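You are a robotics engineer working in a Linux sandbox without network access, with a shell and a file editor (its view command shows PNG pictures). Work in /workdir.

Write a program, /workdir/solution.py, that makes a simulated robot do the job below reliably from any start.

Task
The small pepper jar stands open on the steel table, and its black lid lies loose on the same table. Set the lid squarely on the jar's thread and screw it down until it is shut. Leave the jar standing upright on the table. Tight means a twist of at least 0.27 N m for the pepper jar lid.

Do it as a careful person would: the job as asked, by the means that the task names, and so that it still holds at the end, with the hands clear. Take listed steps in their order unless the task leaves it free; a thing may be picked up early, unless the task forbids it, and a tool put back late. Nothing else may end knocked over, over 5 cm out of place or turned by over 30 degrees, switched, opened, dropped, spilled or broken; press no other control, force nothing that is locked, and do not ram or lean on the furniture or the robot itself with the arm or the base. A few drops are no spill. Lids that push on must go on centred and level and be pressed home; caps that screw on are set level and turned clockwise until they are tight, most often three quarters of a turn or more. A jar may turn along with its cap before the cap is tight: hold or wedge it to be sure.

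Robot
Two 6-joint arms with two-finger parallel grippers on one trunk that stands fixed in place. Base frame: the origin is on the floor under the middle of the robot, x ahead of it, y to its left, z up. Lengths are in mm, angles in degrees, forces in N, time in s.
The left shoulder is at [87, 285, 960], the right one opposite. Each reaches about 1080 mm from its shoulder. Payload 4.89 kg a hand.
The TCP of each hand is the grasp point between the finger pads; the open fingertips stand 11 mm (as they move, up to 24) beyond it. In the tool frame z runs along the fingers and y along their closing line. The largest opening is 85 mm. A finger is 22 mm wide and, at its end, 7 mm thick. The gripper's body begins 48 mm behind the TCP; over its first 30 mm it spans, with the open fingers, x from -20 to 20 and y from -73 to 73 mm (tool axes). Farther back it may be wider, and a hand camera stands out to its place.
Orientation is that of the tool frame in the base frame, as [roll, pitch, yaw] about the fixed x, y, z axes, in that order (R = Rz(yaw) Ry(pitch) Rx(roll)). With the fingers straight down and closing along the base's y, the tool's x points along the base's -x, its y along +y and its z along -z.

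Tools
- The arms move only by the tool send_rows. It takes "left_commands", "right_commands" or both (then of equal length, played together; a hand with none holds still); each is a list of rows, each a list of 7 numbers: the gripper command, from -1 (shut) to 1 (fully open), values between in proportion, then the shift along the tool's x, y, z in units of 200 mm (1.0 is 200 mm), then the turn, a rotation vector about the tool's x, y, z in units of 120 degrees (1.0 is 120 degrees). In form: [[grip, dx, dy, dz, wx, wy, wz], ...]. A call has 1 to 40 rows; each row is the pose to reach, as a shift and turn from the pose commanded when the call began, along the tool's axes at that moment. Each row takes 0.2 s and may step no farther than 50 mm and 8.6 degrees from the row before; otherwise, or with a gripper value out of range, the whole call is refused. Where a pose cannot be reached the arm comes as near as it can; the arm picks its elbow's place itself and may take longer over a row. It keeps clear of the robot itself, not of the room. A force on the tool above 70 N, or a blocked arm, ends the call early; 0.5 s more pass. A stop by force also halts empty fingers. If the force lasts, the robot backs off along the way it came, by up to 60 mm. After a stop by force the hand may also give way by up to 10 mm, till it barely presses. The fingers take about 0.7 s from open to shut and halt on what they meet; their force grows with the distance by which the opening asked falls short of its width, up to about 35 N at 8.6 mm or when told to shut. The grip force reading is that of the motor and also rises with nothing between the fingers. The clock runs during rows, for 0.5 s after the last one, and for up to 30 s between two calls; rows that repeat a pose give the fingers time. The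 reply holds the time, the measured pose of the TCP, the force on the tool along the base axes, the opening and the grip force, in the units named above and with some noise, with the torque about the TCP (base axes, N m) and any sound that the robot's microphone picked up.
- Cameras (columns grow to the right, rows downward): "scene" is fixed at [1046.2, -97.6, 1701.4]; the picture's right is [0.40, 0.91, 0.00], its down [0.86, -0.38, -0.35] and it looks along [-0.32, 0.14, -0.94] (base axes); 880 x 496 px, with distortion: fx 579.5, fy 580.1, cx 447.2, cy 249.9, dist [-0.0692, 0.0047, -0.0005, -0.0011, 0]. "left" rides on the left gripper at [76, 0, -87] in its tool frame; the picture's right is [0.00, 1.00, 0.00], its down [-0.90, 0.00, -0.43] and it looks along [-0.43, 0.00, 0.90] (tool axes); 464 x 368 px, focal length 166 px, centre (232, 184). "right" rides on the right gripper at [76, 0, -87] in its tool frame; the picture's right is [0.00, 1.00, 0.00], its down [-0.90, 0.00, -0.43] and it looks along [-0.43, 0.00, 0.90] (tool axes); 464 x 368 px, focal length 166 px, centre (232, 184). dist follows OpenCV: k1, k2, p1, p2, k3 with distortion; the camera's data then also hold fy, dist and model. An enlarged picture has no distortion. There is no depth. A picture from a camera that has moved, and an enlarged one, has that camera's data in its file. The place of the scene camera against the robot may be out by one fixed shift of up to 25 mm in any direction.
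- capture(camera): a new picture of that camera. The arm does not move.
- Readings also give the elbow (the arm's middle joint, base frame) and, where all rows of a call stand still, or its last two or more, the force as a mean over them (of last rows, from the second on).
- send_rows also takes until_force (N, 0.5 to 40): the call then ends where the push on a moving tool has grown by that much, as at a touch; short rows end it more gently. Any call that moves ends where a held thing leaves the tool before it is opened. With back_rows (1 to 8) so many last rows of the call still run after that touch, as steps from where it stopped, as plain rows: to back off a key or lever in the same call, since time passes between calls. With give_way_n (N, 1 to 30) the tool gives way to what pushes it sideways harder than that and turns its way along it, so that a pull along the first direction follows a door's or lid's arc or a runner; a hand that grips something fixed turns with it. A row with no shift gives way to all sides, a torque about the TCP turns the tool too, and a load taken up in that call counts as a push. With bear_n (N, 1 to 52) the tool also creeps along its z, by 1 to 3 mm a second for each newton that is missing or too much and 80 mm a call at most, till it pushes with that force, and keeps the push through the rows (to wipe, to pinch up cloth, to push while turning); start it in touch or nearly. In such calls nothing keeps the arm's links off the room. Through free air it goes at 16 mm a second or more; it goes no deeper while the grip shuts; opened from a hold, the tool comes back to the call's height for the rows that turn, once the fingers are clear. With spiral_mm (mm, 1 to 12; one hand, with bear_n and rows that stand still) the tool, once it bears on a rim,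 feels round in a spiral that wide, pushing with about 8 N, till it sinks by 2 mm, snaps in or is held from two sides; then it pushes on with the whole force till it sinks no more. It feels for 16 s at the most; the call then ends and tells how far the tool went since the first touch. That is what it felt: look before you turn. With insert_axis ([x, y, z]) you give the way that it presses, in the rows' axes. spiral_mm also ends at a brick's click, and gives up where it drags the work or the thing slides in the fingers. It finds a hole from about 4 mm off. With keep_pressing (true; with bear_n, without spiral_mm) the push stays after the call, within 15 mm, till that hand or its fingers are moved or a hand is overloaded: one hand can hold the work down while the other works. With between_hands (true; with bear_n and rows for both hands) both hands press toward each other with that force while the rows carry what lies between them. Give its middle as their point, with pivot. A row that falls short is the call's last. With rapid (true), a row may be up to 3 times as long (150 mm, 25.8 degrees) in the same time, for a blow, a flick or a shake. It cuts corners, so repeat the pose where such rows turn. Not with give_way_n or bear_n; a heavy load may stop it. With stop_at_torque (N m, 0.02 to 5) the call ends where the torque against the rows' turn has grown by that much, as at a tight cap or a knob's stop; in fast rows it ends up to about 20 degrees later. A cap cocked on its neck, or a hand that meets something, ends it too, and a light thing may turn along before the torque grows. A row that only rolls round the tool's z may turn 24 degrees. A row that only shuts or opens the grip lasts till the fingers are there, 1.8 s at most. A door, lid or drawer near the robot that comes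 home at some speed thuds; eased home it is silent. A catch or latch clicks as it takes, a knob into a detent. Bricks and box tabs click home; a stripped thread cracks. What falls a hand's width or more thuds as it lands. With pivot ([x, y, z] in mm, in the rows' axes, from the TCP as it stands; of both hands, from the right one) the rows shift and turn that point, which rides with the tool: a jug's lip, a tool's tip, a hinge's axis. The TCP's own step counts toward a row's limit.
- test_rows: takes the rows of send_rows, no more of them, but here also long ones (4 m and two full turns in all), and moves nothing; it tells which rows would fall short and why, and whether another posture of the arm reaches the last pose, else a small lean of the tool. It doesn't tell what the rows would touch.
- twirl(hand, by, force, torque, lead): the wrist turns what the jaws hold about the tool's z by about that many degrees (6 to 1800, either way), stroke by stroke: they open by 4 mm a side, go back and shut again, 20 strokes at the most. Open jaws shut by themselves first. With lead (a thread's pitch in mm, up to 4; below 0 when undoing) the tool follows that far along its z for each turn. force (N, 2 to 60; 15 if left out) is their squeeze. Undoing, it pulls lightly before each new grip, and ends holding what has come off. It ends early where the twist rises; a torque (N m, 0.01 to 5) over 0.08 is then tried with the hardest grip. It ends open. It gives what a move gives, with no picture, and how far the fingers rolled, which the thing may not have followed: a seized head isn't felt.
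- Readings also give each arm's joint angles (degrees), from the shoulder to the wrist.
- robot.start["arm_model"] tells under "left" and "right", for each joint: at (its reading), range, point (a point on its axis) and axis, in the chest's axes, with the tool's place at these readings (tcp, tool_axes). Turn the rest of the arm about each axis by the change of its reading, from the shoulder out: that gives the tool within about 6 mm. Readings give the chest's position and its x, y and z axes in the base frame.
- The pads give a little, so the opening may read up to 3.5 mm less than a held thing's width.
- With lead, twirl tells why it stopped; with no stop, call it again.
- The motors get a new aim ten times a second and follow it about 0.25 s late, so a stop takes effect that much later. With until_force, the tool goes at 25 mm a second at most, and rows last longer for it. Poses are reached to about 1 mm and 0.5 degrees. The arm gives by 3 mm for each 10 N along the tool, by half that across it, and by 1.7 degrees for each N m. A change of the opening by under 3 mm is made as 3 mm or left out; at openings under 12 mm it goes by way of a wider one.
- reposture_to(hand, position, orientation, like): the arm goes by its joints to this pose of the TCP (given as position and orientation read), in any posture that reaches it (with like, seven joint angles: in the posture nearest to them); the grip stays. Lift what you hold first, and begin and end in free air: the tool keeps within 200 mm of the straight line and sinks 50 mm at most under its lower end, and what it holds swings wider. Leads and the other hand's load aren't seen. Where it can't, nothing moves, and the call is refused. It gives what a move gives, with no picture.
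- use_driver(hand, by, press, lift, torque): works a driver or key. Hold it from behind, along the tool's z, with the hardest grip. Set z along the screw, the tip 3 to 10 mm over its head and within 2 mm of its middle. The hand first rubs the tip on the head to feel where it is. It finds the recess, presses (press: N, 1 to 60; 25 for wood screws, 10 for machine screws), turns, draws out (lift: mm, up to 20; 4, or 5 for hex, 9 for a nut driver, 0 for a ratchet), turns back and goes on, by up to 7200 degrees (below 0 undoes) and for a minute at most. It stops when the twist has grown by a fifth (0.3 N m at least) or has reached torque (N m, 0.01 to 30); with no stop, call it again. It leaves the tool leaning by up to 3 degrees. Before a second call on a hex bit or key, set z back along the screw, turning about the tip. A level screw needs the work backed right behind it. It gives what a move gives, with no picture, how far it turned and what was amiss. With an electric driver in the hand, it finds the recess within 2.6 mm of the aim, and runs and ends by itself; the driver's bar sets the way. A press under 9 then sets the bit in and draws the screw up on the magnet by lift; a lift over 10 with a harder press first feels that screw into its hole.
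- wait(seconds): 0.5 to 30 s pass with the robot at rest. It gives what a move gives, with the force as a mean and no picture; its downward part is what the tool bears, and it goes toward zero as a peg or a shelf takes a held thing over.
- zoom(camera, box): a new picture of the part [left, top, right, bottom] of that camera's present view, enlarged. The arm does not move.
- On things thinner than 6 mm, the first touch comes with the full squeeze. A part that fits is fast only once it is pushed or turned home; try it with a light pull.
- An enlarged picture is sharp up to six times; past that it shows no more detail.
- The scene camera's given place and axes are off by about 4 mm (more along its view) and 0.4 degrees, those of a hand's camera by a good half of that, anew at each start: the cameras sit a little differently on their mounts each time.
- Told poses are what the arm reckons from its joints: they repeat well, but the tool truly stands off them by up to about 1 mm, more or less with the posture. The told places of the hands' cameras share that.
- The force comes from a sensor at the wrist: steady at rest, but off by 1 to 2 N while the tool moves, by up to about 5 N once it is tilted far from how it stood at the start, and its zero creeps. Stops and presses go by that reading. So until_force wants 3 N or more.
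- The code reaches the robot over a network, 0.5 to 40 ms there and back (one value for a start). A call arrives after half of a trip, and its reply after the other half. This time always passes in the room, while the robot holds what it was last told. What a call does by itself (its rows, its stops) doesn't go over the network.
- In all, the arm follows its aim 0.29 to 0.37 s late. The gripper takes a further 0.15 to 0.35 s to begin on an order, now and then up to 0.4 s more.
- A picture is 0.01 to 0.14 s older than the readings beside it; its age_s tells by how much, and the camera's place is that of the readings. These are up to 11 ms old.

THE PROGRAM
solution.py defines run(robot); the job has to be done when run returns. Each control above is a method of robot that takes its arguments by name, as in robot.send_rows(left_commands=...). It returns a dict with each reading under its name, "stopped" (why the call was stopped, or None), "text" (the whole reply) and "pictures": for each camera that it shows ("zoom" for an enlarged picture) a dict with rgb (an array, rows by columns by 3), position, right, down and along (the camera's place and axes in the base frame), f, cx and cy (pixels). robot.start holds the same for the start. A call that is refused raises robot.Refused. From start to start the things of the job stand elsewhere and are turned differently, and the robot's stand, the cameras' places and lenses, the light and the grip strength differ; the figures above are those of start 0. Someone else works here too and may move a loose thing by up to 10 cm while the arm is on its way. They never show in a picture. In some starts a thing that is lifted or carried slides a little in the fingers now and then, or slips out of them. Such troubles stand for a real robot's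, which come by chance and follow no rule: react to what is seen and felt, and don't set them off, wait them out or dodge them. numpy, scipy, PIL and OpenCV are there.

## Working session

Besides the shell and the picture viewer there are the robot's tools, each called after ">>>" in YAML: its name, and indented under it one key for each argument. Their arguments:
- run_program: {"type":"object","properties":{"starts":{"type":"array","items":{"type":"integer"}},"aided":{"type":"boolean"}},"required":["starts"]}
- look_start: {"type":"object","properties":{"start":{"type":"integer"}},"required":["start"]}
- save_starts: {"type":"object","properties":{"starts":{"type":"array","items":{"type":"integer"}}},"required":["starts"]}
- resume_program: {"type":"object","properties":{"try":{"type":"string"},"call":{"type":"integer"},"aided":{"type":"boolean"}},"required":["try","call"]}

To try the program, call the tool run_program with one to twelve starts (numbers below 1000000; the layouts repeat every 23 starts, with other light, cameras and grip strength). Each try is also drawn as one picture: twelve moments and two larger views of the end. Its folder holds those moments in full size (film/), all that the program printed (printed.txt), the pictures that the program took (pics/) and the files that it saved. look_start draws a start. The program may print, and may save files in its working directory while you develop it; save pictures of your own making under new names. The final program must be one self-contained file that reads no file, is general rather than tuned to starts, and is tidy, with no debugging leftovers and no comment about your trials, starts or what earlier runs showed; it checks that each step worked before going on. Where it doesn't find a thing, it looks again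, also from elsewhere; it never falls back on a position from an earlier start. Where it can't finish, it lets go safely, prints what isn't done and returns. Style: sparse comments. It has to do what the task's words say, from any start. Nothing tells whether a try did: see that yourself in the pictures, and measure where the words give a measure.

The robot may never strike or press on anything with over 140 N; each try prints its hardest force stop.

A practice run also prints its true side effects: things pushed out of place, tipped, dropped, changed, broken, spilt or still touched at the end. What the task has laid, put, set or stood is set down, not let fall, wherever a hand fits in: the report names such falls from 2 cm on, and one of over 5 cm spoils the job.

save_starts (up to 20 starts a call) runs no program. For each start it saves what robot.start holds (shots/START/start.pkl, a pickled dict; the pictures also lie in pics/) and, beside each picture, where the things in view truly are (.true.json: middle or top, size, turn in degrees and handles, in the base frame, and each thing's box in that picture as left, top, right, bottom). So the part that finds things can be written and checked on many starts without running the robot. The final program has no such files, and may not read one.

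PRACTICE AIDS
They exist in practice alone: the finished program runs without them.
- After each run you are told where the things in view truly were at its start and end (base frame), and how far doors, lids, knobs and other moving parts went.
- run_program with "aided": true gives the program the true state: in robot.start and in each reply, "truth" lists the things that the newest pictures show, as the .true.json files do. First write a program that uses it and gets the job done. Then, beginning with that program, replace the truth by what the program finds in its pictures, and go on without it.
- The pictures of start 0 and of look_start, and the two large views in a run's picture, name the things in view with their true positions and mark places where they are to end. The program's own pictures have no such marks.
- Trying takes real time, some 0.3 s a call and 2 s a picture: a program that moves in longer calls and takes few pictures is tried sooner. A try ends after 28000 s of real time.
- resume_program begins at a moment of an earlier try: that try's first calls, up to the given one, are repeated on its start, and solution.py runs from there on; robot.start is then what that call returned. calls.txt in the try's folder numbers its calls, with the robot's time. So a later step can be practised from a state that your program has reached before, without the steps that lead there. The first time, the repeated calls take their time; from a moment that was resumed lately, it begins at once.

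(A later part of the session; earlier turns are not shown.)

```bash
cd /workdir && sed -n 561,1111p solution.py
```

```text
    def other(self, hand):
        return self.capper if hand is self.holder else self.holder

    def obstacles(self, hand=None, jar=True, lid=True):
        parts = [np.zeros((0, 4))] + [bottle_spheres(b) for b in self.bottles]
        if hand is not None:
            parts.append(self.other(hand).spheres())
        if jar and self.jar is not None:
            parts.append(jar_spheres(self.jar))
        if lid and self.lid is not None and not self.capper.load:
            parts.append(lid_spheres(self.lid))
        return np.vstack(parts)

    def margin(self, points):
        return np.min([offset - points @ normal for normal, offset in self.edges], axis=0)

    def travel(self, hand, p, R):
        """Go to a pose through free air by the first route with room to spare."""
        here, goal = (hand.p, hand.R), (p, R)
        obstacles = self.obstacles(hand)
        wanted = min(25.0, *(hand.clearance([pose], obstacles, bend=0) - 2 for pose in (here, goal)))
        top = max(here[0][2], p[2])
        routes = [[goal]]
        for z in (top, top + 70, top + 160):
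            routes.append([(flat(here[0]) + z * UP, here[1]), (flat(p) + z * UP, R), goal])
        for z in (top + 70, max(top, 1120.0)):
            home = np.array([520.0, 190.0 * hand.sign, z])
            routes += [[(home, R), goal], [(here[0] - 70 * here[1][:, 2], here[1]), (home, R), goal]]
        best, best_room = None, 0.0
        for route in routes:
            room = hand.clearance(path([here] + route)[1:], obstacles, bend=6)
            if room > best_room:
                best, best_room = route, room
            if best_room >= max(wanted, 1.0):
                break
        if best is None:
            raise Trouble(f"the {hand.side} hand has no clear way")
        for pose in best:
            if norm(pose[0] - hand.p) > 1 or pose is goal:
                hand.move(*pose)
            if norm(hand.p - pose[0]) > 12:
                raise Trouble(f"the {hand.side} hand was stopped on its way")

    def reposture(self, hand, flipped):
        """High up and near the body, turn the wrist over: flipped for level holds with the camera on top."""
        if hand.flipped == flipped:
            return
        p = np.array([520.0, 190.0 * hand.sign, 1170.0])
        axes = {True: tool_axes(0, HOLD_LEAN, 180), False: tool_axes(0, 35)}
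        self.travel(hand, p, axes[not flipped])
        like = np.insert(hand.kin.solve(p, axes[flipped], flipped)[0], 2, 0.0)
        angles = Rotation.from_matrix(axes[flipped]).as_euler("xyz", degrees=True)
        hand.call("reposture_to", hand=hand.side, position=p.tolist(), orientation=angles.tolist(), like=like.tolist())
        if hand.flipped != flipped:
            raise Trouble(f"the {hand.side} wrist did not turn over")

    # -------- finding things

    def lookout(self, hand, index):
        (x, y, z), heading = self.LOOKOUTS[index]
        if abs(hand.roll) > 100:
            hand.spin_to(0)
        self.travel(hand, np.array([x, y * hand.sign, z], float), tool_axes(heading * hand.sign, 35))

    def survey(self):
        """Find the things on the table with both hands' cameras, from more and more places if need be."""
        hands, views = [self.holder, self.capper], []
        for hand in hands[::-1]:
            self.reposture(hand, False)
        for left, right in ((0, 0), (1, 2), (2, 1), (3, 3)):
            for hand in hands if left < 2 else hands[::-1]:
                self.lookout(hand, left if hand.sign > 0 else right)
            views += [hand.panorama() for hand in hands]
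            if left > 0 and self.find_things(views, last=left == 3):
                return
        missing = "jar" if self.jar is None else "lid" if self.lid is None else "table's edge"
        raise Trouble(f"the {missing} was not found")

    def find_things(self, views, last):
        """Place the jar, the bottles, the lid and the table's edges. A faint match counts only at the last look."""
        feet = grid((500, -500), (1350, 850), 5.0)
        if self.edges:
            feet = feet[self.margin(feet) > 0]
        scores = match(views, JAR, feet, 1.3)
        self.jar = feet[scores.argmax()] if scores.max() > (0.31 if last else 0.38) else None
        if self.jar is None:
            return False
        bottles = find_bottles(views, feet[clear_of(feet, [self.jar], 75)])
        # The dark patch at a bottle's foot looks much like the lid.
        feet = feet[clear_of(feet, [self.jar], 40) & clear_of(feet, bottles, 105)]
        scores = match(views, LID, feet, 1.3, beads(self.jar + 5 * UP, self.jar + 58 * UP, 27))
        self.lid = feet[scores.argmax()] if scores.max() > (0.45 if last else 0.66) else None
        if self.lid is None:
            return False
        if not self.edges:
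            edges = [table_edge(views, [self.jar, self.lid], outward) for outward in (180, 90 * self.capper.sign)]
            if edges[0][2] < 0.5 or edges[1][2] < 0.3:
                return False
            self.edges = [edge[:2] for edge in edges]
        self.bottles = [foot for foot in bottles if self.margin(foot) > 30]
        return True

    def search_near(self, hand, shape, guess, least):
        """One wide picture from where the hand is, for a thing that has left its place."""
        view = hand.look(guess, 1e4)
        feet = grid(guess - 150, guess + 150, 2.5)
        hidden = [hand.gripper(hand.p, hand.R), self.other(hand).spheres()]
        if shape is LID:
            hidden.append(jar_spheres(self.jar))
        scores = match([view], shape, feet, 1.5, np.vstack(hidden)) * (self.margin(feet) > 5)
        return feet[scores.argmax()] if scores.max() > least else None

    def see_jar(self, hand):
        view = hand.look(self.jar + 62 * UP, 150)
        foot, _, share = locate(view, JAR_CLOSE, self.jar, 16, 9)
        return on_table(foot) if share > 0.65 else None

    def see_lid(self, hand):
        view = hand.look(self.lid + 8 * UP, 85)
        foot, _, share = locate(view, LID_CLOSE, self.lid, 16, 6)
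        hollow = match([view], LID_FLOOR, foot - np.arange(8)[:, None] * UP, 1.5).max()
        self.inverted = share > 0.55 and hollow > 0.3
        return on_table(foot) if share > 0.55 else None

    # -------- the jar

    def spots(self, near, jar):
        """Places well inside the table where the capping hand can work upright, the nearest first."""
        spots = grid((550, -300), (1000, 300), 20.0)
        spots = np.vstack([near, spots[np.argsort(np.linalg.norm(spots - near, axis=1))]])
        spots = spots[self.margin(spots) > (60 if jar else 45)]
        for spot in spots:
            pose = spot + (JAR_HEIGHT + 45 if jar else 80) * UP, tool_axes(bearing(spot - self.capper.kin.base), 0)
            crowded = any(norm(spot - bottle) < 220 for bottle in self.bottles)
            if not crowded and self.capper.clearance([pose], [], False, bend=28) > 0:
                yield spot

    def work_spots(self, apart):
        """Places for the jar this far from the lid, where the holding arm does not stand over the lid."""
        column = beads(self.lid, self.lid + 250 * UP, apart - 70)
        for spot in self.spots(self.jar, True):
            pose = hold_pose(spot, self.holder.hold_heading(spot))
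            if spot[1] >= -20 and norm(spot - self.lid) > apart and self.holder.clearance([pose], column, True) > 0:
                yield spot

    def plan_hold(self, hand):
        """A heading to take the jar with, and the way to carry it to where both hands can work on it."""
        loose = self.obstacles(jar=False)
        tall = self.obstacles(jar=False, lid=False)
        radial = bearing(self.jar - hand.kin.base)
        options = []
        for heading in radial + hand.sign * np.arange(-25, 66, 5):
            approach = path([hold_pose(self.jar, heading, *step) for step in ((170, 70), (105, 0), (0, 0))], 40)
            room = hand.clearance(approach, tall, True, bend=9)
            if room > 4 and hand.clearance(approach, loose, True, bend=9) > 0:
                stretched = hand.clearance(approach[-1:], [], True, bend=20) < 0
                options.append((min(room, 60) - 15 * stretched - 0.2 * abs(heading - radial), heading))
        for apart in (170, 125, 90):
            for (_, heading), spot in product(sorted(options, reverse=True)[:6], self.work_spots(apart)):
                last = hand.hold_heading(spot)
                side = cross(UP, unit(spot - self.jar + [1e-6, 0, 0]))
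                for detour in (0, 70, -70):
                    legs = [(self.jar, heading), ((self.jar + spot) / 2 + detour * side, (heading + last) / 2),
                            (spot, last)]
                    track = np.vstack([beads(a[0], b[0], 27) for a, b in zip(legs, legs[1:])])
                    if self.margin(legs[1][0]) < min(40, self.margin(self.jar)):
                        continue
                    if separation(track, loose) < min(15, separation(track[:1], loose) - 1):
                        continue
                    poses = path([hold_pose(*leg) for leg in legs], 40)
                    wanted = min(30, hand.clearance(poses[:1], tall, True, bend=9) - 3)
                    if hand.clearance(poses, tall, True, bend=9) > wanted:
                        return legs
        return None

    def take_jar(self, hand, heading):
        """Close in on the jar, looking at each step; False if it is not where it was."""
        for back, up in ((170, 70), (105, 0), (55, 0), (0, 0)):
            if up:
                self.travel(hand, *hold_pose(self.jar, heading, back, up))
            else:
                hand.move(*hold_pose(self.jar, heading, back, up), step=18)
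            seen = self.see_jar(hand)
            if seen is None or norm(seen - self.jar) > (14 if up else 7):
                hand.move(*hold_pose(self.jar, heading, 170, 70 * (back > 100)), step=18)
                self.jar = seen if seen is not None else self.search_near(hand, JAR, self.jar, 0.45)
                return False
            self.jar = seen
        return self.grip_jar(hand, heading)

    def grip_jar(self, hand, heading):
        hand.settle(*hold_pose(self.jar, heading))
        held = hand.grip(JAR_WIDTH)
        if not held:
            self.leave_jar(hand)
        return held

    def leave_jar(self, hand):
        hand.jaws(85)
        hand.move(hand.p - 110 * unit(flat(hand.R[:, 2])), step=15)

    def put_jar(self, hand):
        self.jar = on_table(hand.p + 5 * unit(flat(hand.R[:, 2])))
        if hand.load:
            hand.move(*hold_pose(self.jar, bearing(hand.R[:, 2]), up=-4), step=1.5, until_force=3.5)
        hand.jaws(72)

    def carry_jar(self, hand, legs):
        """Carry the jar just above the table, set it down, and let it stand before gripping it anew."""
        with suppress(Slipped):
            hand.move(*hold_pose(self.jar, legs[0][1], up=6), step=3)
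            for foot, heading in legs[1:]:
                if hand.move(*hold_pose(foot, heading, up=6), step=12):
                    break
        self.put_jar(hand)
        seen = self.see_jar(hand)
        self.jar = self.jar if seen is None else seen
        if seen is None or norm(seen - legs[-1][0]) > 12 or hand is not self.holder:
            self.leave_jar(hand)
            return False
        return self.grip_jar(hand, bearing(hand.R[:, 2]))

    def secure_jar(self):
        for _ in range(8):
            if self.jar is None or self.lid is None:
                self.survey()
            for hand in (self.holder, self.capper):
                legs = self.plan_hold(hand)
                if legs:
                    break
            else:
                raise Trouble("the jar cannot be reached safely")
            self.reposture(self.other(hand), False)
            self.lookout(self.other(hand), 0)
            self.reposture(hand, True)
            if self.take_jar(hand, legs[0][1]) and self.carry_jar(hand, legs):
                return
        raise Trouble("the jar could not be held")

    def find_neck(self):
        """Look down on the neck ring at two rolls, which tells the jar's axis and the camera's own offset."""
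        hand = self.capper
        hand.jaws(62)
        if abs(hand.roll) > 100:
            hand.spin_to(0)
        R = tool_axes(bearing(self.jar - hand.kin.base), 0)
        self.travel(hand, self.jar + (JAR_HEIGHT + 90) * UP, R)
        hand.move(self.jar + (JAR_HEIGHT + 40) * UP, R, 12)
        for rolls in ((-80, 90), (130, -40), (-130, 40)):
            feet, equations, shares = [], [], []
            for roll in rolls:
                hand.spin_to(roll)
                view = hand.look(self.jar + RING_HEIGHT * UP, 70)
                foot, _, share = locate(view, NECK, self.jar, 12, 9)
                feet.append(foot)
                equations.append(np.hstack([np.eye(2), -hand.R[:2, :2]]))
                shares.append(share)
            x = np.linalg.solve(np.vstack(equations), np.array(feet)[:, :2].ravel())
            offset = np.append(x[2:], np.mean(feet, 0)[2] - TABLE_Z)
            if min(shares) > 0.55 and abs(feet[0][2] - feet[1][2]) < 3 and norm(offset) < 14:
                self.jar, hand.bias = on_table(x), hand.bias + offset
                return
        raise Trouble("the jar's neck was not seen")

    # -------- the lid

    def plan_pinch(self):
        """The most upright way to take the lid where it lies: (heading, lean)."""
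        hand = self.capper
        obstacles = self.obstacles(hand, lid=False)
        radial = bearing(self.lid - hand.kin.base)
        for wanted, bend in ((25, 22), (15, 12), (4, 8)):
            for lean in (SLANT,) if self.inverted else (0, 10, 17, 24, 31, SLANT, 44):
                for change in sorted(range(-90, 91, 15), key=abs):
                    poses = [pinch_pose(self.lid, radial + change, lean, up) for up in (0, 50, 130)]
                    if hand.clearance(poses, obstacles, bend=bend) > wanted:
                        return radial + change, lean
        return None

    def pinch_lid(self, heading, lean):
        """Come down on the lid, looking at each step; False if it is not where it was."""
        hand = self.capper
        for up in (130, 45):
            if up > 100:
                self.travel(hand, *pinch_pose(self.lid, heading, lean, up))
            else:
                hand.move(*pinch_pose(self.lid, heading, lean, up), step=20)
            seen = self.see_lid(hand)
            if seen is None or norm(seen - self.lid) > 14 or self.inverted and lean != SLANT:
                hand.move(*pinch_pose(self.lid, heading, lean, 130))
                self.lid = seen if seen is not None else self.search_near(hand, LID, self.lid, 0.55)
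                return False
            self.lid = seen
        hand.move(*pinch_pose(self.lid, heading, lean, 22), step=12)
        hand.move(*pinch_pose(self.lid, heading, lean), step=4, until_force=5)
        held = hand.p[2] < pinch_pose(self.lid, heading, lean, 4)[0][2] and hand.grip(LID_WIDTH)
        if not held:
            self.leave_lid()
        return held

    def leave_lid(self, rise=60):
        self.capper.jaws(62)
        self.capper.move(self.capper.p + rise * UP, step=15)

    def put_lid(self, pose):
        hand = self.capper
        hand.move(*raised(pose, 10), step=15)
        hand.move(*raised(pose, -4), step=1.5, until_force=4)
        self.leave_lid()

    def put_lid_back(self):
        hand = self.capper
        self.travel(hand, self.lid + max(hand.p[2] - TABLE_Z, 40) * UP, hand.upright())
        self.put_lid(pinch_pose(self.lid, bearing(-hand.R[:, 0]), 0))

    def bring_lid_nearer(self, heading, lean):
        hand = self.capper
        obstacles = self.obstacles(hand, lid=False)
        for spot in self.spots(self.lid, False):
            radial = bearing(spot - hand.kin.base)
            if hand.clearance([pinch_pose(spot, radial, 0, up) for up in (0, 50, 130)], obstacles, bend=26) < 35:
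                continue
            poses = path([pinch_pose(foot, heading, lean, 10) for foot in (self.lid, spot)])
            if hand.clearance(poses, obstacles, bend=6) > min(20, hand.clearance(poses[:1], obstacles, bend=6) - 2):
                hand.move(*poses[0], step=4)
                self.lid = spot
                return self.put_lid(pinch_pose(spot, heading, lean))
        raise Trouble("there is no free place to take the lid from above")

    def turn_lid_over(self, heading):
        """Stand the lid on its edge, take it from the other side, and lay it down open side under."""
        hand = self.capper
        obstacles = self.obstacles(hand)
        for spot, change in product(self.spots(self.lid, False), (0, 30, -30, 60, -60)):
            first, last = [pinch_pose(spot, heading + change, lean) for lean in (SLANT, SLANT - 90)]
            stood, taken = on_edge(first, spot, 90), on_edge(last, spot, -90)
            there = [raised(pose, 15) for pose in ((hand.p, hand.R), first, stood)]
            onward = [stood, raised(stood, 60), raised(taken, 60), taken, last, raised(last, 60)]
            if hand.clearance(path(onward), obstacles) > 20 and hand.clearance(path(there), obstacles, bend=6) > 3:
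                break
        else:
            raise Trouble("the lid lies upside down, and there is no room to turn it over")
        for pose in there:
            hand.move(*pose, step=10)
        self.lid, self.inverted = spot, False
        self.put_lid(stood)
        hand.move(*raised(taken, 60))
        hand.move(*taken, step=5, until_force=5)
        if not hand.grip(LID_WIDTH):
            return self.leave_lid()
        hand.move(*raised(taken, 15), step=5)
        hand.move(*raised(last, 25))
        self.put_lid(last)

    def fetch_lid(self):
        """End with the lid held from straight above; False if it is out of sight or reach."""
        hand = self.capper
        for _ in range(6):
            hand.jaws(66)
            plan = None if self.lid is None else self.plan_pinch()
            if plan is None:
                break
            heading, lean = plan
            if not self.pinch_lid(heading, lean):
                continue
            if self.inverted:
                self.turn_lid_over(heading)
            elif lean:
                self.bring_lid_nearer(heading, lean)
            else:
                return True
        self.lid, self.misses = None, self.misses + 1
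        if self.misses > 3:
            raise Trouble("the lid could not be picked up")
        return False

    def lid_in_hand(self):
        """The held lid's foot along the tool's axes, or None if it has tipped or slid too far."""
        hand = self.capper
        p, R = hand.p, hand.R
        view = hand.look(p + 15 * R[:, 2], 78)
        foot, _, share = locate(view, LID_HELD, p + PINCH * R[:, 2], 10, 12, -R[:, 2])
        foot = R.T @ (foot - p)
        return foot if share > 0.65 and abs(foot[0]) < 7 and foot[2] > 16 else None

    def lid_on_jar(self):
        """Seen from the holding hand: the lid's foot, counted from the jar's, and its tilt; None on a bare jar."""
        view = self.holder.look(self.jar + 108 * UP, 70)
        jar = locate(view, RING_FRONT, self.jar, 12, 9)[0]
        mouth, shoulder = [np.nanmedian(sample(view.smooth, outline(view, np.array(arc(22, h, -50, 50, 30)), jar)[0]))
                           for h in (JAR_HEIGHT + 1, RING_HEIGHT - 10)]
        if mouth > shoulder - 0.15:
            return None
        foot, axis, share = locate(view, LID_CLOSE, jar + 108 * UP, 8, 9, UP, np.eye(3)[:2])
        # Something dark that does not fit a lid's outline counts as a lid that sits askew.
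        return (foot - jar, tilt(axis)) if share > 0.68 else (SHUT * UP, 90.0)

    def carry_lid(self):
        """Bring the lid low over the table up to the jar, then over its neck."""
        hand = self.capper
        R = hand.upright()
        hand.move(hand.p + 15 * UP, R, 5)
        away = flat(hand.p - self.jar)
        beside = hand.p - away + 115 * unit(away + [1e-6, 0, 0])
        if norm(away) > 130 and hand.clearance(path([(hand.p, R), (beside, R)]), self.obstacles(hand)) > 15:
            hand.move(beside, R, 20)
        hand.move(flat(hand.p) + (TABLE_Z + HOVER + PINCH) * UP, R, 20)
        self.travel(hand, self.jar + (HOVER + PINCH) * UP, R)

    def lower_lid(self, base, R):
        """Lower the lid until it bears, feeling for the neck if it rests on the rim. True once it has sunk."""
        hand = self.capper
        hand.settle(base + (JAR_HEIGHT + 5) * UP, R)
        for feel in (False, False, True):
            if feel:
                hand.rest(4, bear_n=7, spiral_mm=4)
            else:
                hand.move(base + (SEATED - 4) * UP, R, 1.5, until_force=3.5)
            if (hand.p - base)[2] < SEATED + 2:
                return True
        return False

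    def seat_lid(self):
        """Set the held lid level on the thread; if that fails, put it back to be picked up anew."""
        hand = self.capper
        self.turned = self.twist = 0.0
        for _ in range(2):
            foot, R = self.lid_in_hand(), hand.upright()
            if foot is None:
                break
            base = self.jar - R @ foot
            if self.lower_lid(base, R):
                return self.leave_lid(35)
            hand.move(base + HOVER * UP, R, 10)
        self.put_lid_back()

    def grip_on_jar(self, foot, roll):
        hand = self.capper
        hand.jaws(62)
        if norm(flat(hand.p - self.jar)) > 20:
            self.travel(hand, self.jar + (HOVER + PINCH + 30) * UP, tool_axes(bearing(self.jar - hand.kin.base), 0))
        hand.spin_to(roll)
        R, p = hand.upright(), self.jar + foot + PINCH * UP
        hand.move(p + 20 * UP, R, 12)
        if not hand.move(p, R, 5, until_force=5):
            hand.settle(p, R)
        if norm(hand.p - p) < 4 and hand.grip(LID_WIDTH):
            return True
        self.leave_lid(35)
        return False

    def screw(self, height):
        """One clockwise stroke. It ends when the lid is tight or binds early, or at the wrist's limit."""
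        hand = self.capper
        idle = hand.read("torque")[2]
        if not self.grip_on_jar(height * UP, -165):
            return
        idle = (idle + hand.read("torque")[2]) / 2
        start, firm, stopped, self.twist = hand.roll - self.turned, 0, None, 0.0
        for _ in range(50):
            early = self.turned < LEAST_TURN and height > SHUT + 1.5
            if self.twist > (TWIST_BINDS if early else TWIST_AIM) or firm > 3 or hand.roll > 165:
                break
            # The wrist springs back from a torque stop, so the twist is built up in short steps without one.
            if early and not stopped:
                angle = min(70, 170 - hand.roll)
                stopped = hand.spin(angle, 7, angle / 90, stop_at_torque=0.25)
            else:
                angle = min(4 if stopped or self.twist > 0.1 else 10, 170 - hand.roll)
                hand.spin(angle, 2.5, angle / 90)
            self.turned, self.twist = hand.roll - start, hand.read("torque")[2] - idle
            firm += self.twist > TWIST_ENOUGH
        self.leave_lid(35)

    def take_off(self, foot):
        """Undo a lid that does not sit square and put it back on the table."""
        hand = self.capper
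        angle = min(self.turned + 30, 320) if self.turned else 0
        if not self.grip_on_jar(foot, angle / 2):
            return
        for part in range(int(np.ceil(angle / 110))):
            hand.spin(-min(angle - 110 * part, 110), 9, -1)
        if hand.move(hand.p + (HOVER - foot[2]) * UP, step=3, until_force=6):
            self.turned = 180.0
            self.leave_lid(35)
        else:
            self.turned = self.twist = 0.0
            self.put_lid_back()

    def cap(self):
        """Take the next step that the state of the jar calls for. True once it is shut and tight."""
        seen = self.lid_on_jar()
        if seen is None:
            if self.fetch_lid():
                self.carry_lid()
                self.seat_lid()
            else:
                self.leave_jar(self.holder)
            return False
        foot, askew = seen
        square = askew < 3.5 and foot[2] < SEATED + 2.5
        shut = square and foot[2] < SHUT + 1.5
        if shut and self.twist > TWIST_ENOUGH:
            return True
        if shut or square and self.twist < TWIST_BINDS and self.turned < MOST_TURN:
            self.screw(foot[2])
        else:
            self.take_off(foot)
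        return False

    def work(self):
        for _ in range(14):
            try:
                if not self.holder.load:
                    self.secure_jar()
                    self.find_neck()
                if self.cap():
                    break
            except Slipped:
                if norm(flat(self.capper.p - self.jar)) > 100:
                    self.lid = on_table(self.capper.p)
                self.leave_lid()
        else:
            raise Trouble("the lid would not go on tight")
        self.capper.move(self.capper.p + 90 * UP)
        self.leave_jar(self.holder)
        if self.see_jar(self.holder) is None and self.search_near(self.holder, JAR, self.jar, 0.45) is None:
            raise Trouble("the lid is tight, but the jar was not seen standing upright")

    def let_go(self):
        """Set down whatever is still held, and back away from it."""
        for hand in (self.capper, self.holder):
            if hand.load == LID_WIDTH:
                hand.load = None
                hand.move(on_table(hand.p), step=5, until_force=4)
                self.leave_lid(90)
            elif hand.load == JAR_WIDTH:
                self.put_jar(hand)
                self.leave_jar(hand)


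def run(robot):
    job = Job(robot)
    try:
        job.work()
        print(f"Done: the lid is shut with a twist of {job.twist:.2f} N m, and the jar stands on the table.")
    except (Trouble, robot.Refused) as trouble:
        print(f"Not done: shutting the pepper jar and leaving it upright; {trouble}.")
        with suppress(Slipped, robot.Refused):
            job.let_go()
```

>>> run_program:
  starts: [710001,710002,710003,710004,710005,710006,710007,710008,710009,710010,710011,710012]
  aided: false

```text
start 710001: the program ran to its end; ended at 166 s after 99 calls; force stops 0; side effects: none; picture: runs/043_start710001/film.png
truly, at the start (base frame, mm): pepper jar middle [781.0, 78.0, 777.0], turned 115.0 degrees; rice wine bottle middle [880.0, 446.0, 870.0], turned 0.0 degrees
truly, at the end (base frame, mm): pepper jar middle [776.0, 80.0, 777.0], turned 135.0 degrees; pepper jar lid middle [776.0, 80.0, 829.0], turned 96.0 degrees; rice wine bottle middle [880.0, 446.0, 870.0], turned 0.0 degrees
Done: the lid is shut with a twist of 0.52 N m, and the jar stands on the table.

start 710002: the program ran to its end; ended at 162 s after 97 calls; force stops 0; side effects: none; picture: runs/043_start710002/film.png
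truly, at the start (base frame, mm): pepper jar middle [890.0, 87.0, 777.0], turned -155.0 degrees; rice wine bottle middle [832.0, 377.0, 870.0], turned 0.0 degrees; rice wine bottle middle [846.0, 549.0, 890.0], turned 0.0 degrees
truly, at the end (base frame, mm): pepper jar middle [790.0, 79.0, 777.0], turned -162.0 degrees; pepper jar lid middle [790.0, 79.0, 829.0], turned 94.0 degrees; rice wine bottle middle [832.0, 377.0, 870.0], turned 0.0 degrees
Done: the lid is shut with a twist of 0.44 N m, and the jar stands on the table.

start 710003: the program ran to its end; ended at 170 s after 98 calls; force stops 0; side effects: none; picture: runs/043_start710003/film.png
truly, at the start (base frame, mm): pepper jar middle [831.0, 327.0, 777.0], turned -98.0 degrees; rice wine bottle middle [782.0, 485.0, 870.0], turned 0.0 degrees; rice wine bottle middle [796.0, 657.0, 890.0], turned 0.0 degrees
truly, at the end (base frame, mm): pepper jar middle [695.0, 201.0, 777.0], turned -137.0 degrees; pepper jar lid middle [695.0, 201.0, 829.0], turned 95.0 degrees; rice wine bottle middle [782.0, 485.0, 870.0], turned 0.0 degrees
Done: the lid is shut with a twist of 0.43 N m, and the jar stands on the table.

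start 710004: the program ran to its end; ended at 165 s after 99 calls; force stops 0; side effects: none; picture: runs/043_start710004/film.png
truly, at the start (base frame, mm): pepper jar middle [709.0, 202.0, 777.0], turned 107.0 degrees; rice wine bottle middle [782.0, 631.0, 870.0], turned 0.0 degrees
truly, at the end (base frame, mm): pepper jar middle [688.0, 200.0, 777.0], turned 125.0 degrees; pepper jar lid middle [688.0, 200.0, 829.0], turned 96.0 degrees
Done: the lid is shut with a twist of 0.49 N m, and the jar stands on the table.

start 710005: the program ran to its end; ended at 151 s after 86 calls; force stops 0; side effects: none; picture: runs/043_start710005/film.png
truly, at the start (base frame, mm): pepper jar middle [920.0, 358.0, 777.0], turned 167.0 degrees; rice wine bottle middle [782.0, 452.0, 870.0], turned 0.0 degrees; rice wine bottle middle [796.0, 624.0, 890.0], turned 0.0 degrees; pepper jar lid middle [900.0, -120.0, 728.0], turned 0.0 degrees
truly, at the end (base frame, mm): pepper jar middle [732.0, 158.0, 777.0], turned 112.0 degrees; pepper jar lid middle [732.0, 158.0, 829.0], turned 99.0 degrees; rice wine bottle middle [782.0, 452.0, 870.0], turned 0.0 degrees
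Done: the lid is shut with a twist of 0.44 N m, and the jar stands on the table.

start 710006: the program ran to its end; ended at 170 s after 98 calls; force stops 0; side effects: none; picture: runs/043_start710006/film.png
truly, at the start (base frame, mm): pepper jar middle [995.0, 22.0, 777.0], turned 103.0 degrees; rice wine bottle middle [785.0, 346.0, 870.0], turned 0.0 degrees; rice wine bottle middle [799.0, 518.0, 890.0], turned 0.0 degrees
truly, at the end (base frame, mm): pepper jar middle [851.0, -19.0, 777.0], turned 94.0 degrees; pepper jar lid middle [851.0, -19.0, 829.0], turned 95.0 degrees; rice wine bottle middle [785.0, 346.0, 870.0], turned 0.0 degrees
Done: the lid is shut with a twist of 0.51 N m, and the jar stands on the table.

start 710007: the program ran to its end; ended at 161 s after 97 calls; force stops 0; side effects: none; picture: runs/043_start710007/film.png
truly, at the start (base frame, mm): pepper jar middle [830.0, 118.0, 777.0], turned -29.0 degrees; rice wine bottle middle [795.0, 396.0, 870.0], turned 0.0 degrees; rice wine bottle middle [809.0, 568.0, 890.0], turned 0.0 degrees
truly, at the end (base frame, mm): pepper jar middle [790.0, 76.0, 777.0], turned -24.0 degrees; pepper jar lid middle [790.0, 76.0, 829.0], turned 96.0 degrees; rice wine bottle middle [795.0, 396.0, 870.0], turned 0.0 degrees
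Done: the lid is shut with a twist of 0.51 N m, and the jar stands on the table.

start 710008: the program ran to its end; ended at 171 s after 102 calls; force stops 0; side effects: none; picture: runs/043_start710008/film.png
truly, at the start (base frame, mm): pepper jar middle [991.0, 140.0, 777.0], turned -90.0 degrees; rice wine bottle middle [946.0, 446.0, 870.0], turned 0.0 degrees; pepper jar lid middle [950.0, -20.0, 728.0], turned 0.0 degrees
truly, at the end (base frame, mm): pepper jar middle [792.0, 79.0, 777.0], turned -79.0 degrees; pepper jar lid middle [792.0, 79.0, 829.0], turned 95.0 degrees; rice wine bottle middle [946.0, 446.0, 870.0], turned 0.0 degrees
Done: the lid is shut with a twist of 0.48 N m, and the jar stands on the table.

start 710009: the program ran to its end; ended at 171 s after 103 calls; force stops 0; side effects: none; picture: runs/043_start710009/film.png
truly, at the start (base frame, mm): pepper jar middle [905.0, -103.0, 777.0], turned -21.0 degrees
truly, at the end (base frame, mm): pepper jar middle [851.0, -21.0, 777.0], turned 2.0 degrees; pepper jar lid middle [851.0, -21.0, 829.0], turned 96.0 degrees; rice wine bottle middle [985.0, 346.0, 870.0], turned 0.0 degrees
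Done: the lid is shut with a twist of 0.51 N m, and the jar stands on the table.

start 710010: the program ran to its end; ended at 163 s after 98 calls; force stops 0; side effects: none; picture: runs/043_start710010/film.png
truly, at the start (base frame, mm): pepper jar middle [1030.0, 169.0, 777.0], turned 125.0 degrees; rice wine bottle middle [1020.0, 346.0, 870.0], turned 0.0 degrees
truly, at the end (base frame, mm): pepper jar middle [811.0, 41.0, 777.0], turned 100.0 degrees; pepper jar lid middle [811.0, 41.0, 829.0], turned 92.0 degrees; rice wine bottle middle [1020.0, 346.0, 870.0], turned 0.0 degrees
Done: the lid is shut with a twist of 0.53 N m, and the jar stands on the table.

start 710011: the program ran to its end; ended at 171 s after 99 calls; force stops 0; side effects: none; picture: runs/043_start710011/film.png
truly, at the start (base frame, mm): pepper jar middle [1020.0, -10.0, 777.0], turned 94.0 degrees
truly, at the end (base frame, mm): pepper jar middle [809.0, 20.0, 777.0], turned 110.0 degrees; pepper jar lid middle [809.0, 20.0, 829.0], turned 100.0 degrees
Done: the lid is shut with a twist of 0.43 N m, and the jar stands on the table.

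start 710012: the program ran to its end; ended at 178 s after 104 calls; force stops 0; side effects: none; picture: runs/043_start710012/film.png
truly, at the start (base frame, mm): pepper jar middle [773.0, 258.0, 777.0], turned 56.0 degrees; rice wine bottle middle [832.0, 520.0, 870.0], turned 0.0 degrees
truly, at the end (base frame, mm): pepper jar middle [728.0, 160.0, 777.0], turned 70.0 degrees; pepper jar lid middle [728.0, 160.0, 829.0], turned 96.0 degrees; rice wine bottle middle [832.0, 520.0, 870.0], turned 0.0 degrees
Done: the lid is shut with a twist of 0.51 N m, and the jar stands on the table.
```

View /workdir/runs/043_start710005/film.png

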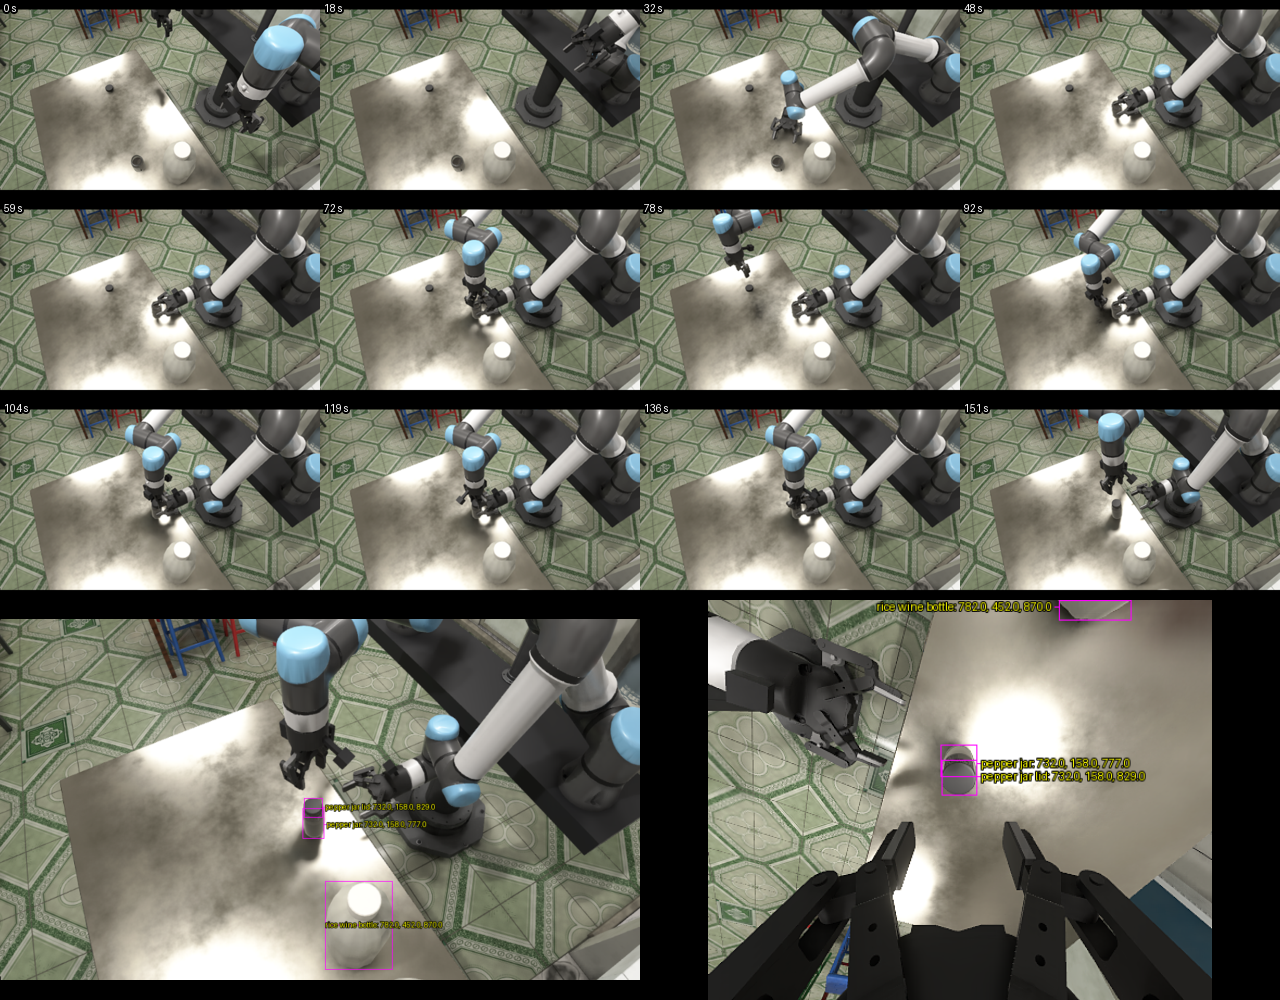

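>>> run_program:
  starts: [710013,710014,710015,710016,710017,710018,710019,710020,710021,710022,710023,710024]
  aided: false

```text
start 710013: the program ran to its end; ended at 165 s after 100 calls; force stops 0; side effects: none; picture: runs/044_start710013/film.png
truly, at the start (base frame, mm): pepper jar middle [776.0, 133.0, 777.0], turned -113.0 degrees; rice wine bottle middle [847.0, 396.0, 870.0], turned 0.0 degrees; rice wine bottle middle [861.0, 568.0, 890.0], turned 0.0 degrees
truly, at the end (base frame, mm): pepper jar middle [793.0, 80.0, 777.0], turned -96.0 degrees; pepper jar lid middle [793.0, 80.0, 829.0], turned 96.0 degrees; rice wine bottle middle [847.0, 396.0, 870.0], turned 0.0 degrees
Done: the lid is shut with a twist of 0.51 N m, and the jar stands on the table.

start 710014: the program ran to its end; ended at 172 s after 105 calls; force stops 0; side effects: none; picture: runs/044_start710014/film.png
truly, at the start (base frame, mm): pepper jar middle [887.0, 137.0, 777.0], turned -126.0 degrees; pepper jar lid middle [950.0, -120.0, 728.0], turned 0.0 degrees; rice wine bottle middle [832.0, 417.0, 870.0], turned 0.0 degrees
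truly, at the end (base frame, mm): pepper jar middle [792.0, 78.0, 777.0], turned -124.0 degrees; pepper jar lid middle [792.0, 78.0, 829.0], turned 95.0 degrees; rice wine bottle middle [832.0, 417.0, 870.0], turned 0.0 degrees
Done: the lid is shut with a twist of 0.49 N m, and the jar stands on the table.

start 710015: the program ran to its end; ended at 169 s after 101 calls; force stops 0; side effects: none; picture: runs/044_start710015/film.png
truly, at the start (base frame, mm): pepper jar middle [819.0, -90.0, 777.0], turned 60.0 degrees; rice wine bottle middle [875.0, 396.0, 870.0], turned 0.0 degrees
truly, at the end (base frame, mm): pepper jar middle [740.0, -25.0, 777.0], turned 74.0 degrees; pepper jar lid middle [740.0, -25.0, 829.0], turned 95.0 degrees
Done: the lid is shut with a twist of 0.51 N m, and the jar stands on the table.

start 710016: the program ran to its end; ended at 166 s after 104 calls; force stops 0; side effects: none; picture: runs/044_start710016/film.png
truly, at the start (base frame, mm): pepper jar middle [715.0, 88.0, 777.0], turned 128.0 degrees; rice wine bottle middle [820.0, 396.0, 870.0], turned 0.0 degrees; rice wine bottle middle [834.0, 568.0, 890.0], turned 0.0 degrees; pepper jar lid middle [900.0, -70.0, 728.0], turned 0.0 degrees
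truly, at the end (base frame, mm): pepper jar middle [719.0, 90.0, 777.0], turned 148.0 degrees; pepper jar lid middle [719.0, 90.0, 829.0], turned 100.0 degrees; rice wine bottle middle [820.0, 396.0, 870.0], turned 0.0 degrees
Done: the lid is shut with a twist of 0.43 N m, and the jar stands on the table.

start 710017: the program ran to its end; ended at 192 s after 106 calls; force stops 0; side effects: none; picture: runs/044_start710017/film.png
truly, at the start (base frame, mm): pepper jar middle [857.0, 141.0, 777.0], turned 174.0 degrees; rice wine bottle middle [832.0, 562.0, 870.0], turned 0.0 degrees; rice wine bottle middle [846.0, 735.0, 890.0], turned 0.0 degrees
truly, at the end (base frame, mm): pepper jar middle [793.0, 79.0, 777.0], turned -171.0 degrees; pepper jar lid middle [793.0, 79.0, 829.0], turned 96.0 degrees
Done: the lid is shut with a twist of 0.49 N m, and the jar stands on the table.

start 710018: the program ran to its end; ended at 172 s after 99 calls; force stops 0; side effects: none; picture: runs/044_start710018/film.png
truly, at the start (base frame, mm): pepper jar middle [740.0, 285.0, 777.0], turned 47.0 degrees; rice wine bottle middle [832.0, 461.0, 870.0], turned 0.0 degrees; rice wine bottle middle [846.0, 634.0, 890.0], turned 0.0 degrees
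truly, at the end (base frame, mm): pepper jar middle [749.0, 119.0, 777.0], turned 53.0 degrees; pepper jar lid middle [749.0, 119.0, 829.0], turned 92.0 degrees; rice wine bottle middle [832.0, 461.0, 870.0], turned 0.0 degrees
Done: the lid is shut with a twist of 0.48 N m, and the jar stands on the table.

start 710019: the program ran to its end; ended at 173 s after 107 calls; force stops 0; side effects: none; picture: runs/044_start710019/film.png
truly, at the start (base frame, mm): pepper jar middle [826.0, 140.0, 777.0], turned 7.0 degrees; rice wine bottle middle [664.0, 396.0, 870.0], turned 0.0 degrees; rice wine bottle middle [678.0, 568.0, 890.0], turned 0.0 degrees
truly, at the end (base frame, mm): pepper jar middle [767.0, 97.0, 777.0], turned -19.0 degrees; pepper jar lid middle [767.0, 97.0, 829.0], turned 95.0 degrees; rice wine bottle middle [664.0, 396.0, 870.0], turned 0.0 degrees
Done: the lid is shut with a twist of 0.45 N m, and the jar stands on the table.

start 710020: the program ran to its end; ended at 147 s after 85 calls; force stops 0; side effects: none; picture: runs/044_start710020/film.png
truly, at the start (base frame, mm): pepper jar middle [989.0, 66.0, 777.0], turned 130.0 degrees; rice wine bottle middle [930.0, 346.0, 870.0], turned 0.0 degrees
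truly, at the end (base frame, mm): pepper jar middle [812.0, 44.0, 777.0], turned 128.0 degrees; pepper jar lid middle [812.0, 44.0, 829.0], turned 96.0 degrees; rice wine bottle middle [930.0, 346.0, 870.0], turned 0.0 degrees
Done: the lid is shut with a twist of 0.49 N m, and the jar stands on the table.

start 710021: the program ran to its end; ended at 167 s after 101 calls; force stops 0; side effects: none; picture: runs/044_start710021/film.png
truly, at the start (base frame, mm): pepper jar middle [866.0, 117.0, 777.0], turned 46.0 degrees; pepper jar lid middle [900.0, -20.0, 728.0], turned 0.0 degrees; rice wine bottle middle [782.0, 592.0, 870.0], turned 0.0 degrees
truly, at the end (base frame, mm): pepper jar middle [770.0, 98.0, 777.0], turned 68.0 degrees; pepper jar lid middle [770.0, 98.0, 829.0], turned 98.0 degrees
Done: the lid is shut with a twist of 0.45 N m, and the jar stands on the table.

start 710022: the program ran to its end; ended at 190 s after 113 calls; force stops 0; side effects: none; picture: runs/044_start710022/film.png
truly, at the start (base frame, mm): pepper jar middle [824.0, -16.0, 777.0], turned 96.0 degrees
truly, at the end (base frame, mm): pepper jar middle [729.0, -22.0, 777.0], turned 114.0 degrees; pepper jar lid middle [729.0, -22.0, 829.0], turned 94.0 degrees
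Done: the lid is shut with a twist of 0.49 N m, and the jar stands on the table.

start 710023: the program ran to its end; ended at 176 s after 101 calls; force stops 0; side effects: none; picture: runs/044_start710023/film.png
truly, at the start (base frame, mm): pepper jar middle [795.0, 407.0, 777.0], turned 166.0 degrees; rice wine bottle middle [832.0, 533.0, 870.0], turned 0.0 degrees; rice wine bottle middle [846.0, 706.0, 890.0], turned 0.0 degrees
truly, at the end (base frame, mm): pepper jar middle [752.0, 120.0, 777.0], turned 113.0 degrees; pepper jar lid middle [752.0, 120.0, 829.0], turned 99.0 degrees; rice wine bottle middle [832.0, 533.0, 870.0], turned 0.0 degrees
Done: the lid is shut with a twist of 0.43 N m, and the jar stands on the table.

start 710024: the program ran to its end; ended at 170 s after 102 calls; force stops 0; side effects: none; picture: runs/044_start710024/film.png
truly, at the start (base frame, mm): pepper jar middle [781.0, 78.0, 777.0], turned 115.0 degrees; rice wine bottle middle [880.0, 446.0, 870.0], turned 0.0 degrees; rice wine bottle middle [894.0, 618.0, 890.0], turned 0.0 degrees
truly, at the end (base frame, mm): pepper jar middle [780.0, 75.0, 777.0], turned 131.0 degrees; pepper jar lid middle [780.0, 75.0, 829.0], turned 90.0 degrees; rice wine bottle middle [880.0, 446.0, 870.0], turned 0.0 degrees
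Done: the lid is shut with a twist of 0.43 N m, and the jar stands on the table.
```

```bash
cd /workdir && ls runs/044_start710022 && head -5 runs/044_start710022/calls.txt; echo; grep -il "left the tool\|thud\|crack" runs/043_*/calls.txt runs/044_*/calls.txt runs/043_*/printed.txt runs/044_*/printed.txt; echo ---; cut -c1-170 runs/044_start710022/calls.txt
```

```text
calls.txt
film
film.png
pics
printed.txt
solution.py
1 2.2 s send_rows
2 4.5 s send_rows
3 4.5 s zoom
4 4.5 s zoom
5 4.5 s zoom

---
1 2.2 s send_rows
2 4.5 s send_rows
3 4.5 s zoom
4 4.5 s zoom
5 4.5 s zoom
6 4.5 s zoom
7 6.8 s send_rows
8 8.8 s send_rows
9 8.8 s zoom
10 8.8 s zoom
11 8.8 s zoom
12 8.8 s zoom
13 16.6 s send_rows
14 19.7 s send_rows
15 19.7 s zoom
16 19.7 s zoom
17 19.7 s zoom
18 19.7 s zoom
19 29.0 s send_rows
20 31.8 s send_rows
21 31.8 s zoom
22 31.9 s zoom
23 31.9 s zoom
24 31.9 s zoom
25 45.4 s send_rows
26 47.4 s send_rows
27 52.3 s reposture_to
28 55.9 s send_rows
29 56.0 s zoom
30 58.5 s send_rows
31 58.5 s zoom
32 60.4 s send_rows
33 60.4 s zoom
34 62.5 s send_rows
35 62.5 s zoom
36 64.1 s send_rows
37 65.3 s send_rows
38 67.1 s send_rows
39 68.5 s send_rows
40 70.3 s send_rows
41 72.3 s send_rows
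42 74.2 s send_rows
43 75.8 s send_rows
44 75.8 s zoom
45 77.3 s send_rows
46 78.5 s send_rows
47 80.3 s send_rows
48 81.9 s send_rows
49 85.6 s send_rows
50 87.6 s send_rows
51 89.4 s send_rows
52 89.4 s zoom
53 92.8 s send_rows
54 92.8 s zoom
55 93.2 s zoom
56 94.7 s send_rows
57 96.4 s send_rows
58 100.2 s send_rows
59 101.8 s send_rows
60 101.8 s zoom
61 104.2 s send_rows
62 104.2 s zoom
63 106.0 s send_rows
64 108.2 s send_rows
65 110.0 s send_rows
66 111.6 s send_rows
67 113.5 s send_rows
68 116.0 s send_rows
69 117.8 s send_rows
70 119.9 s send_rows
71 121.1 s send_rows
72 122.7 s send_rows
73 122.7 s zoom
74 125.1 s send_rows
75 125.1 s zoom
76 126.9 s send_rows
77 129.1 s send_rows
78 130.9 s send_rows
79 132.7 s send_rows
80 134.1 s send_rows
81 136.3 s send_rows
82 138.2 s send_rows
83 138.2 s zoom
84 139.9 s send_rows
85 142.8 s send_rows
86 144.4 s send_rows
87 146.0 s send_rows
88 146.0 s zoom
89 147.7 s send_rows
90 150.6 s send_rows
91 151.8 s send_rows
92 153.8 s send_rows
93 155.0 s send_rows
94 156.2 s send_rows
95 158.4 s send_rows
96 161.4 s send_rows
97 164.4 s send_rows
98 167.4 s send_rows
99 169.2 s send_rows
100 171.0 s send_rows
101 172.8 s send_rows
102 174.7 s send_rows
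103 176.1 s send_rows
104 177.5 s send_rows
105 178.9 s send_rows
106 180.3 s send_rows
107 181.9 s send_rows
108 183.5 s send_rows
109 183.5 s zoom
110 185.9 s send_rows
111 187.7 s send_rows
112 190.3 s send_rows
113 190.3 s zoom
```

```bash
cd /workdir && cut -c1-170 runs/044_start710017/calls.txt | head -70; echo; for d in runs/043_* runs/044_*; do echo $d $(grep -c zoom $d/calls.txt) $(grep -c until_force $d/calls.txt); done; cmp solution.py dev/final_3.py && echo unchanged
```

```text
1 3.1 s send_rows
2 5.6 s send_rows
3 5.6 s zoom
4 5.7 s zoom
5 5.7 s zoom
6 5.7 s zoom
7 8.0 s send_rows
8 10.1 s send_rows
9 10.1 s zoom
10 10.1 s zoom
11 10.2 s zoom
12 10.2 s zoom
13 18.0 s send_rows
14 20.3 s send_rows
15 25.2 s reposture_to
16 28.9 s send_rows
17 28.9 s zoom
18 31.5 s send_rows
19 31.5 s zoom
20 33.5 s send_rows
21 33.5 s zoom
22 35.4 s send_rows
23 35.4 s zoom
24 37.0 s send_rows
25 38.3 s send_rows
26 39.6 s send_rows
27 40.8 s send_rows
28 42.9 s send_rows
29 44.4 s send_rows
30 46.3 s send_rows
31 48.2 s send_rows
32 50.0 s send_rows
33 51.9 s send_rows
34 51.9 s zoom
35 53.5 s send_rows
36 55.4 s send_rows
37 57.1 s send_rows
38 61.4 s send_rows
39 63.5 s send_rows
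40 65.3 s send_rows
41 65.3 s zoom
42 68.8 s send_rows
43 68.8 s zoom
44 69.2 s zoom
45 70.8 s send_rows
46 74.5 s send_rows
47 74.5 s zoom
48 76.9 s send_rows
49 77.0 s zoom
50 78.8 s send_rows
51 81.1 s send_rows
52 83.4 s send_rows
53 85.2 s send_rows
54 87.2 s send_rows
55 89.8 s send_rows
56 91.7 s send_rows
57 93.8 s send_rows
58 95.1 s send_rows
59 96.8 s send_rows
60 96.8 s zoom
61 99.3 s send_rows
62 99.3 s zoom
63 101.2 s send_rows
64 103.5 s send_rows
65 105.3 s send_rows
66 107.2 s send_rows
67 109.3 s send_rows
68 111.6 s send_rows
69 113.3 s send_rows
70 115.2 s send_rows

runs/043_start710001 24 0
runs/043_start710002 24 0
runs/043_start710003 24 0
runs/043_start710004 24 0
runs/043_start710005 22 0
runs/043_start710006 24 0
runs/043_start710007 24 0
runs/043_start710008 24 0
runs/043_start710009 24 0
runs/043_start710010 24 0
runs/043_start710011 24 0
runs/043_start710012 24 0
runs/044_start710013 24 0
runs/044_start710014 24 0
runs/044_start710015 24 0
runs/044_start710016 24 0
runs/044_start710017 24 0
runs/044_start710018 24 0
runs/044_start710019 24 0
runs/044_start710020 22 0
runs/044_start710021 24 0
runs/044_start710022 32 0
runs/044_start710023 24 0
runs/044_start710024 24 0
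unchanged
```

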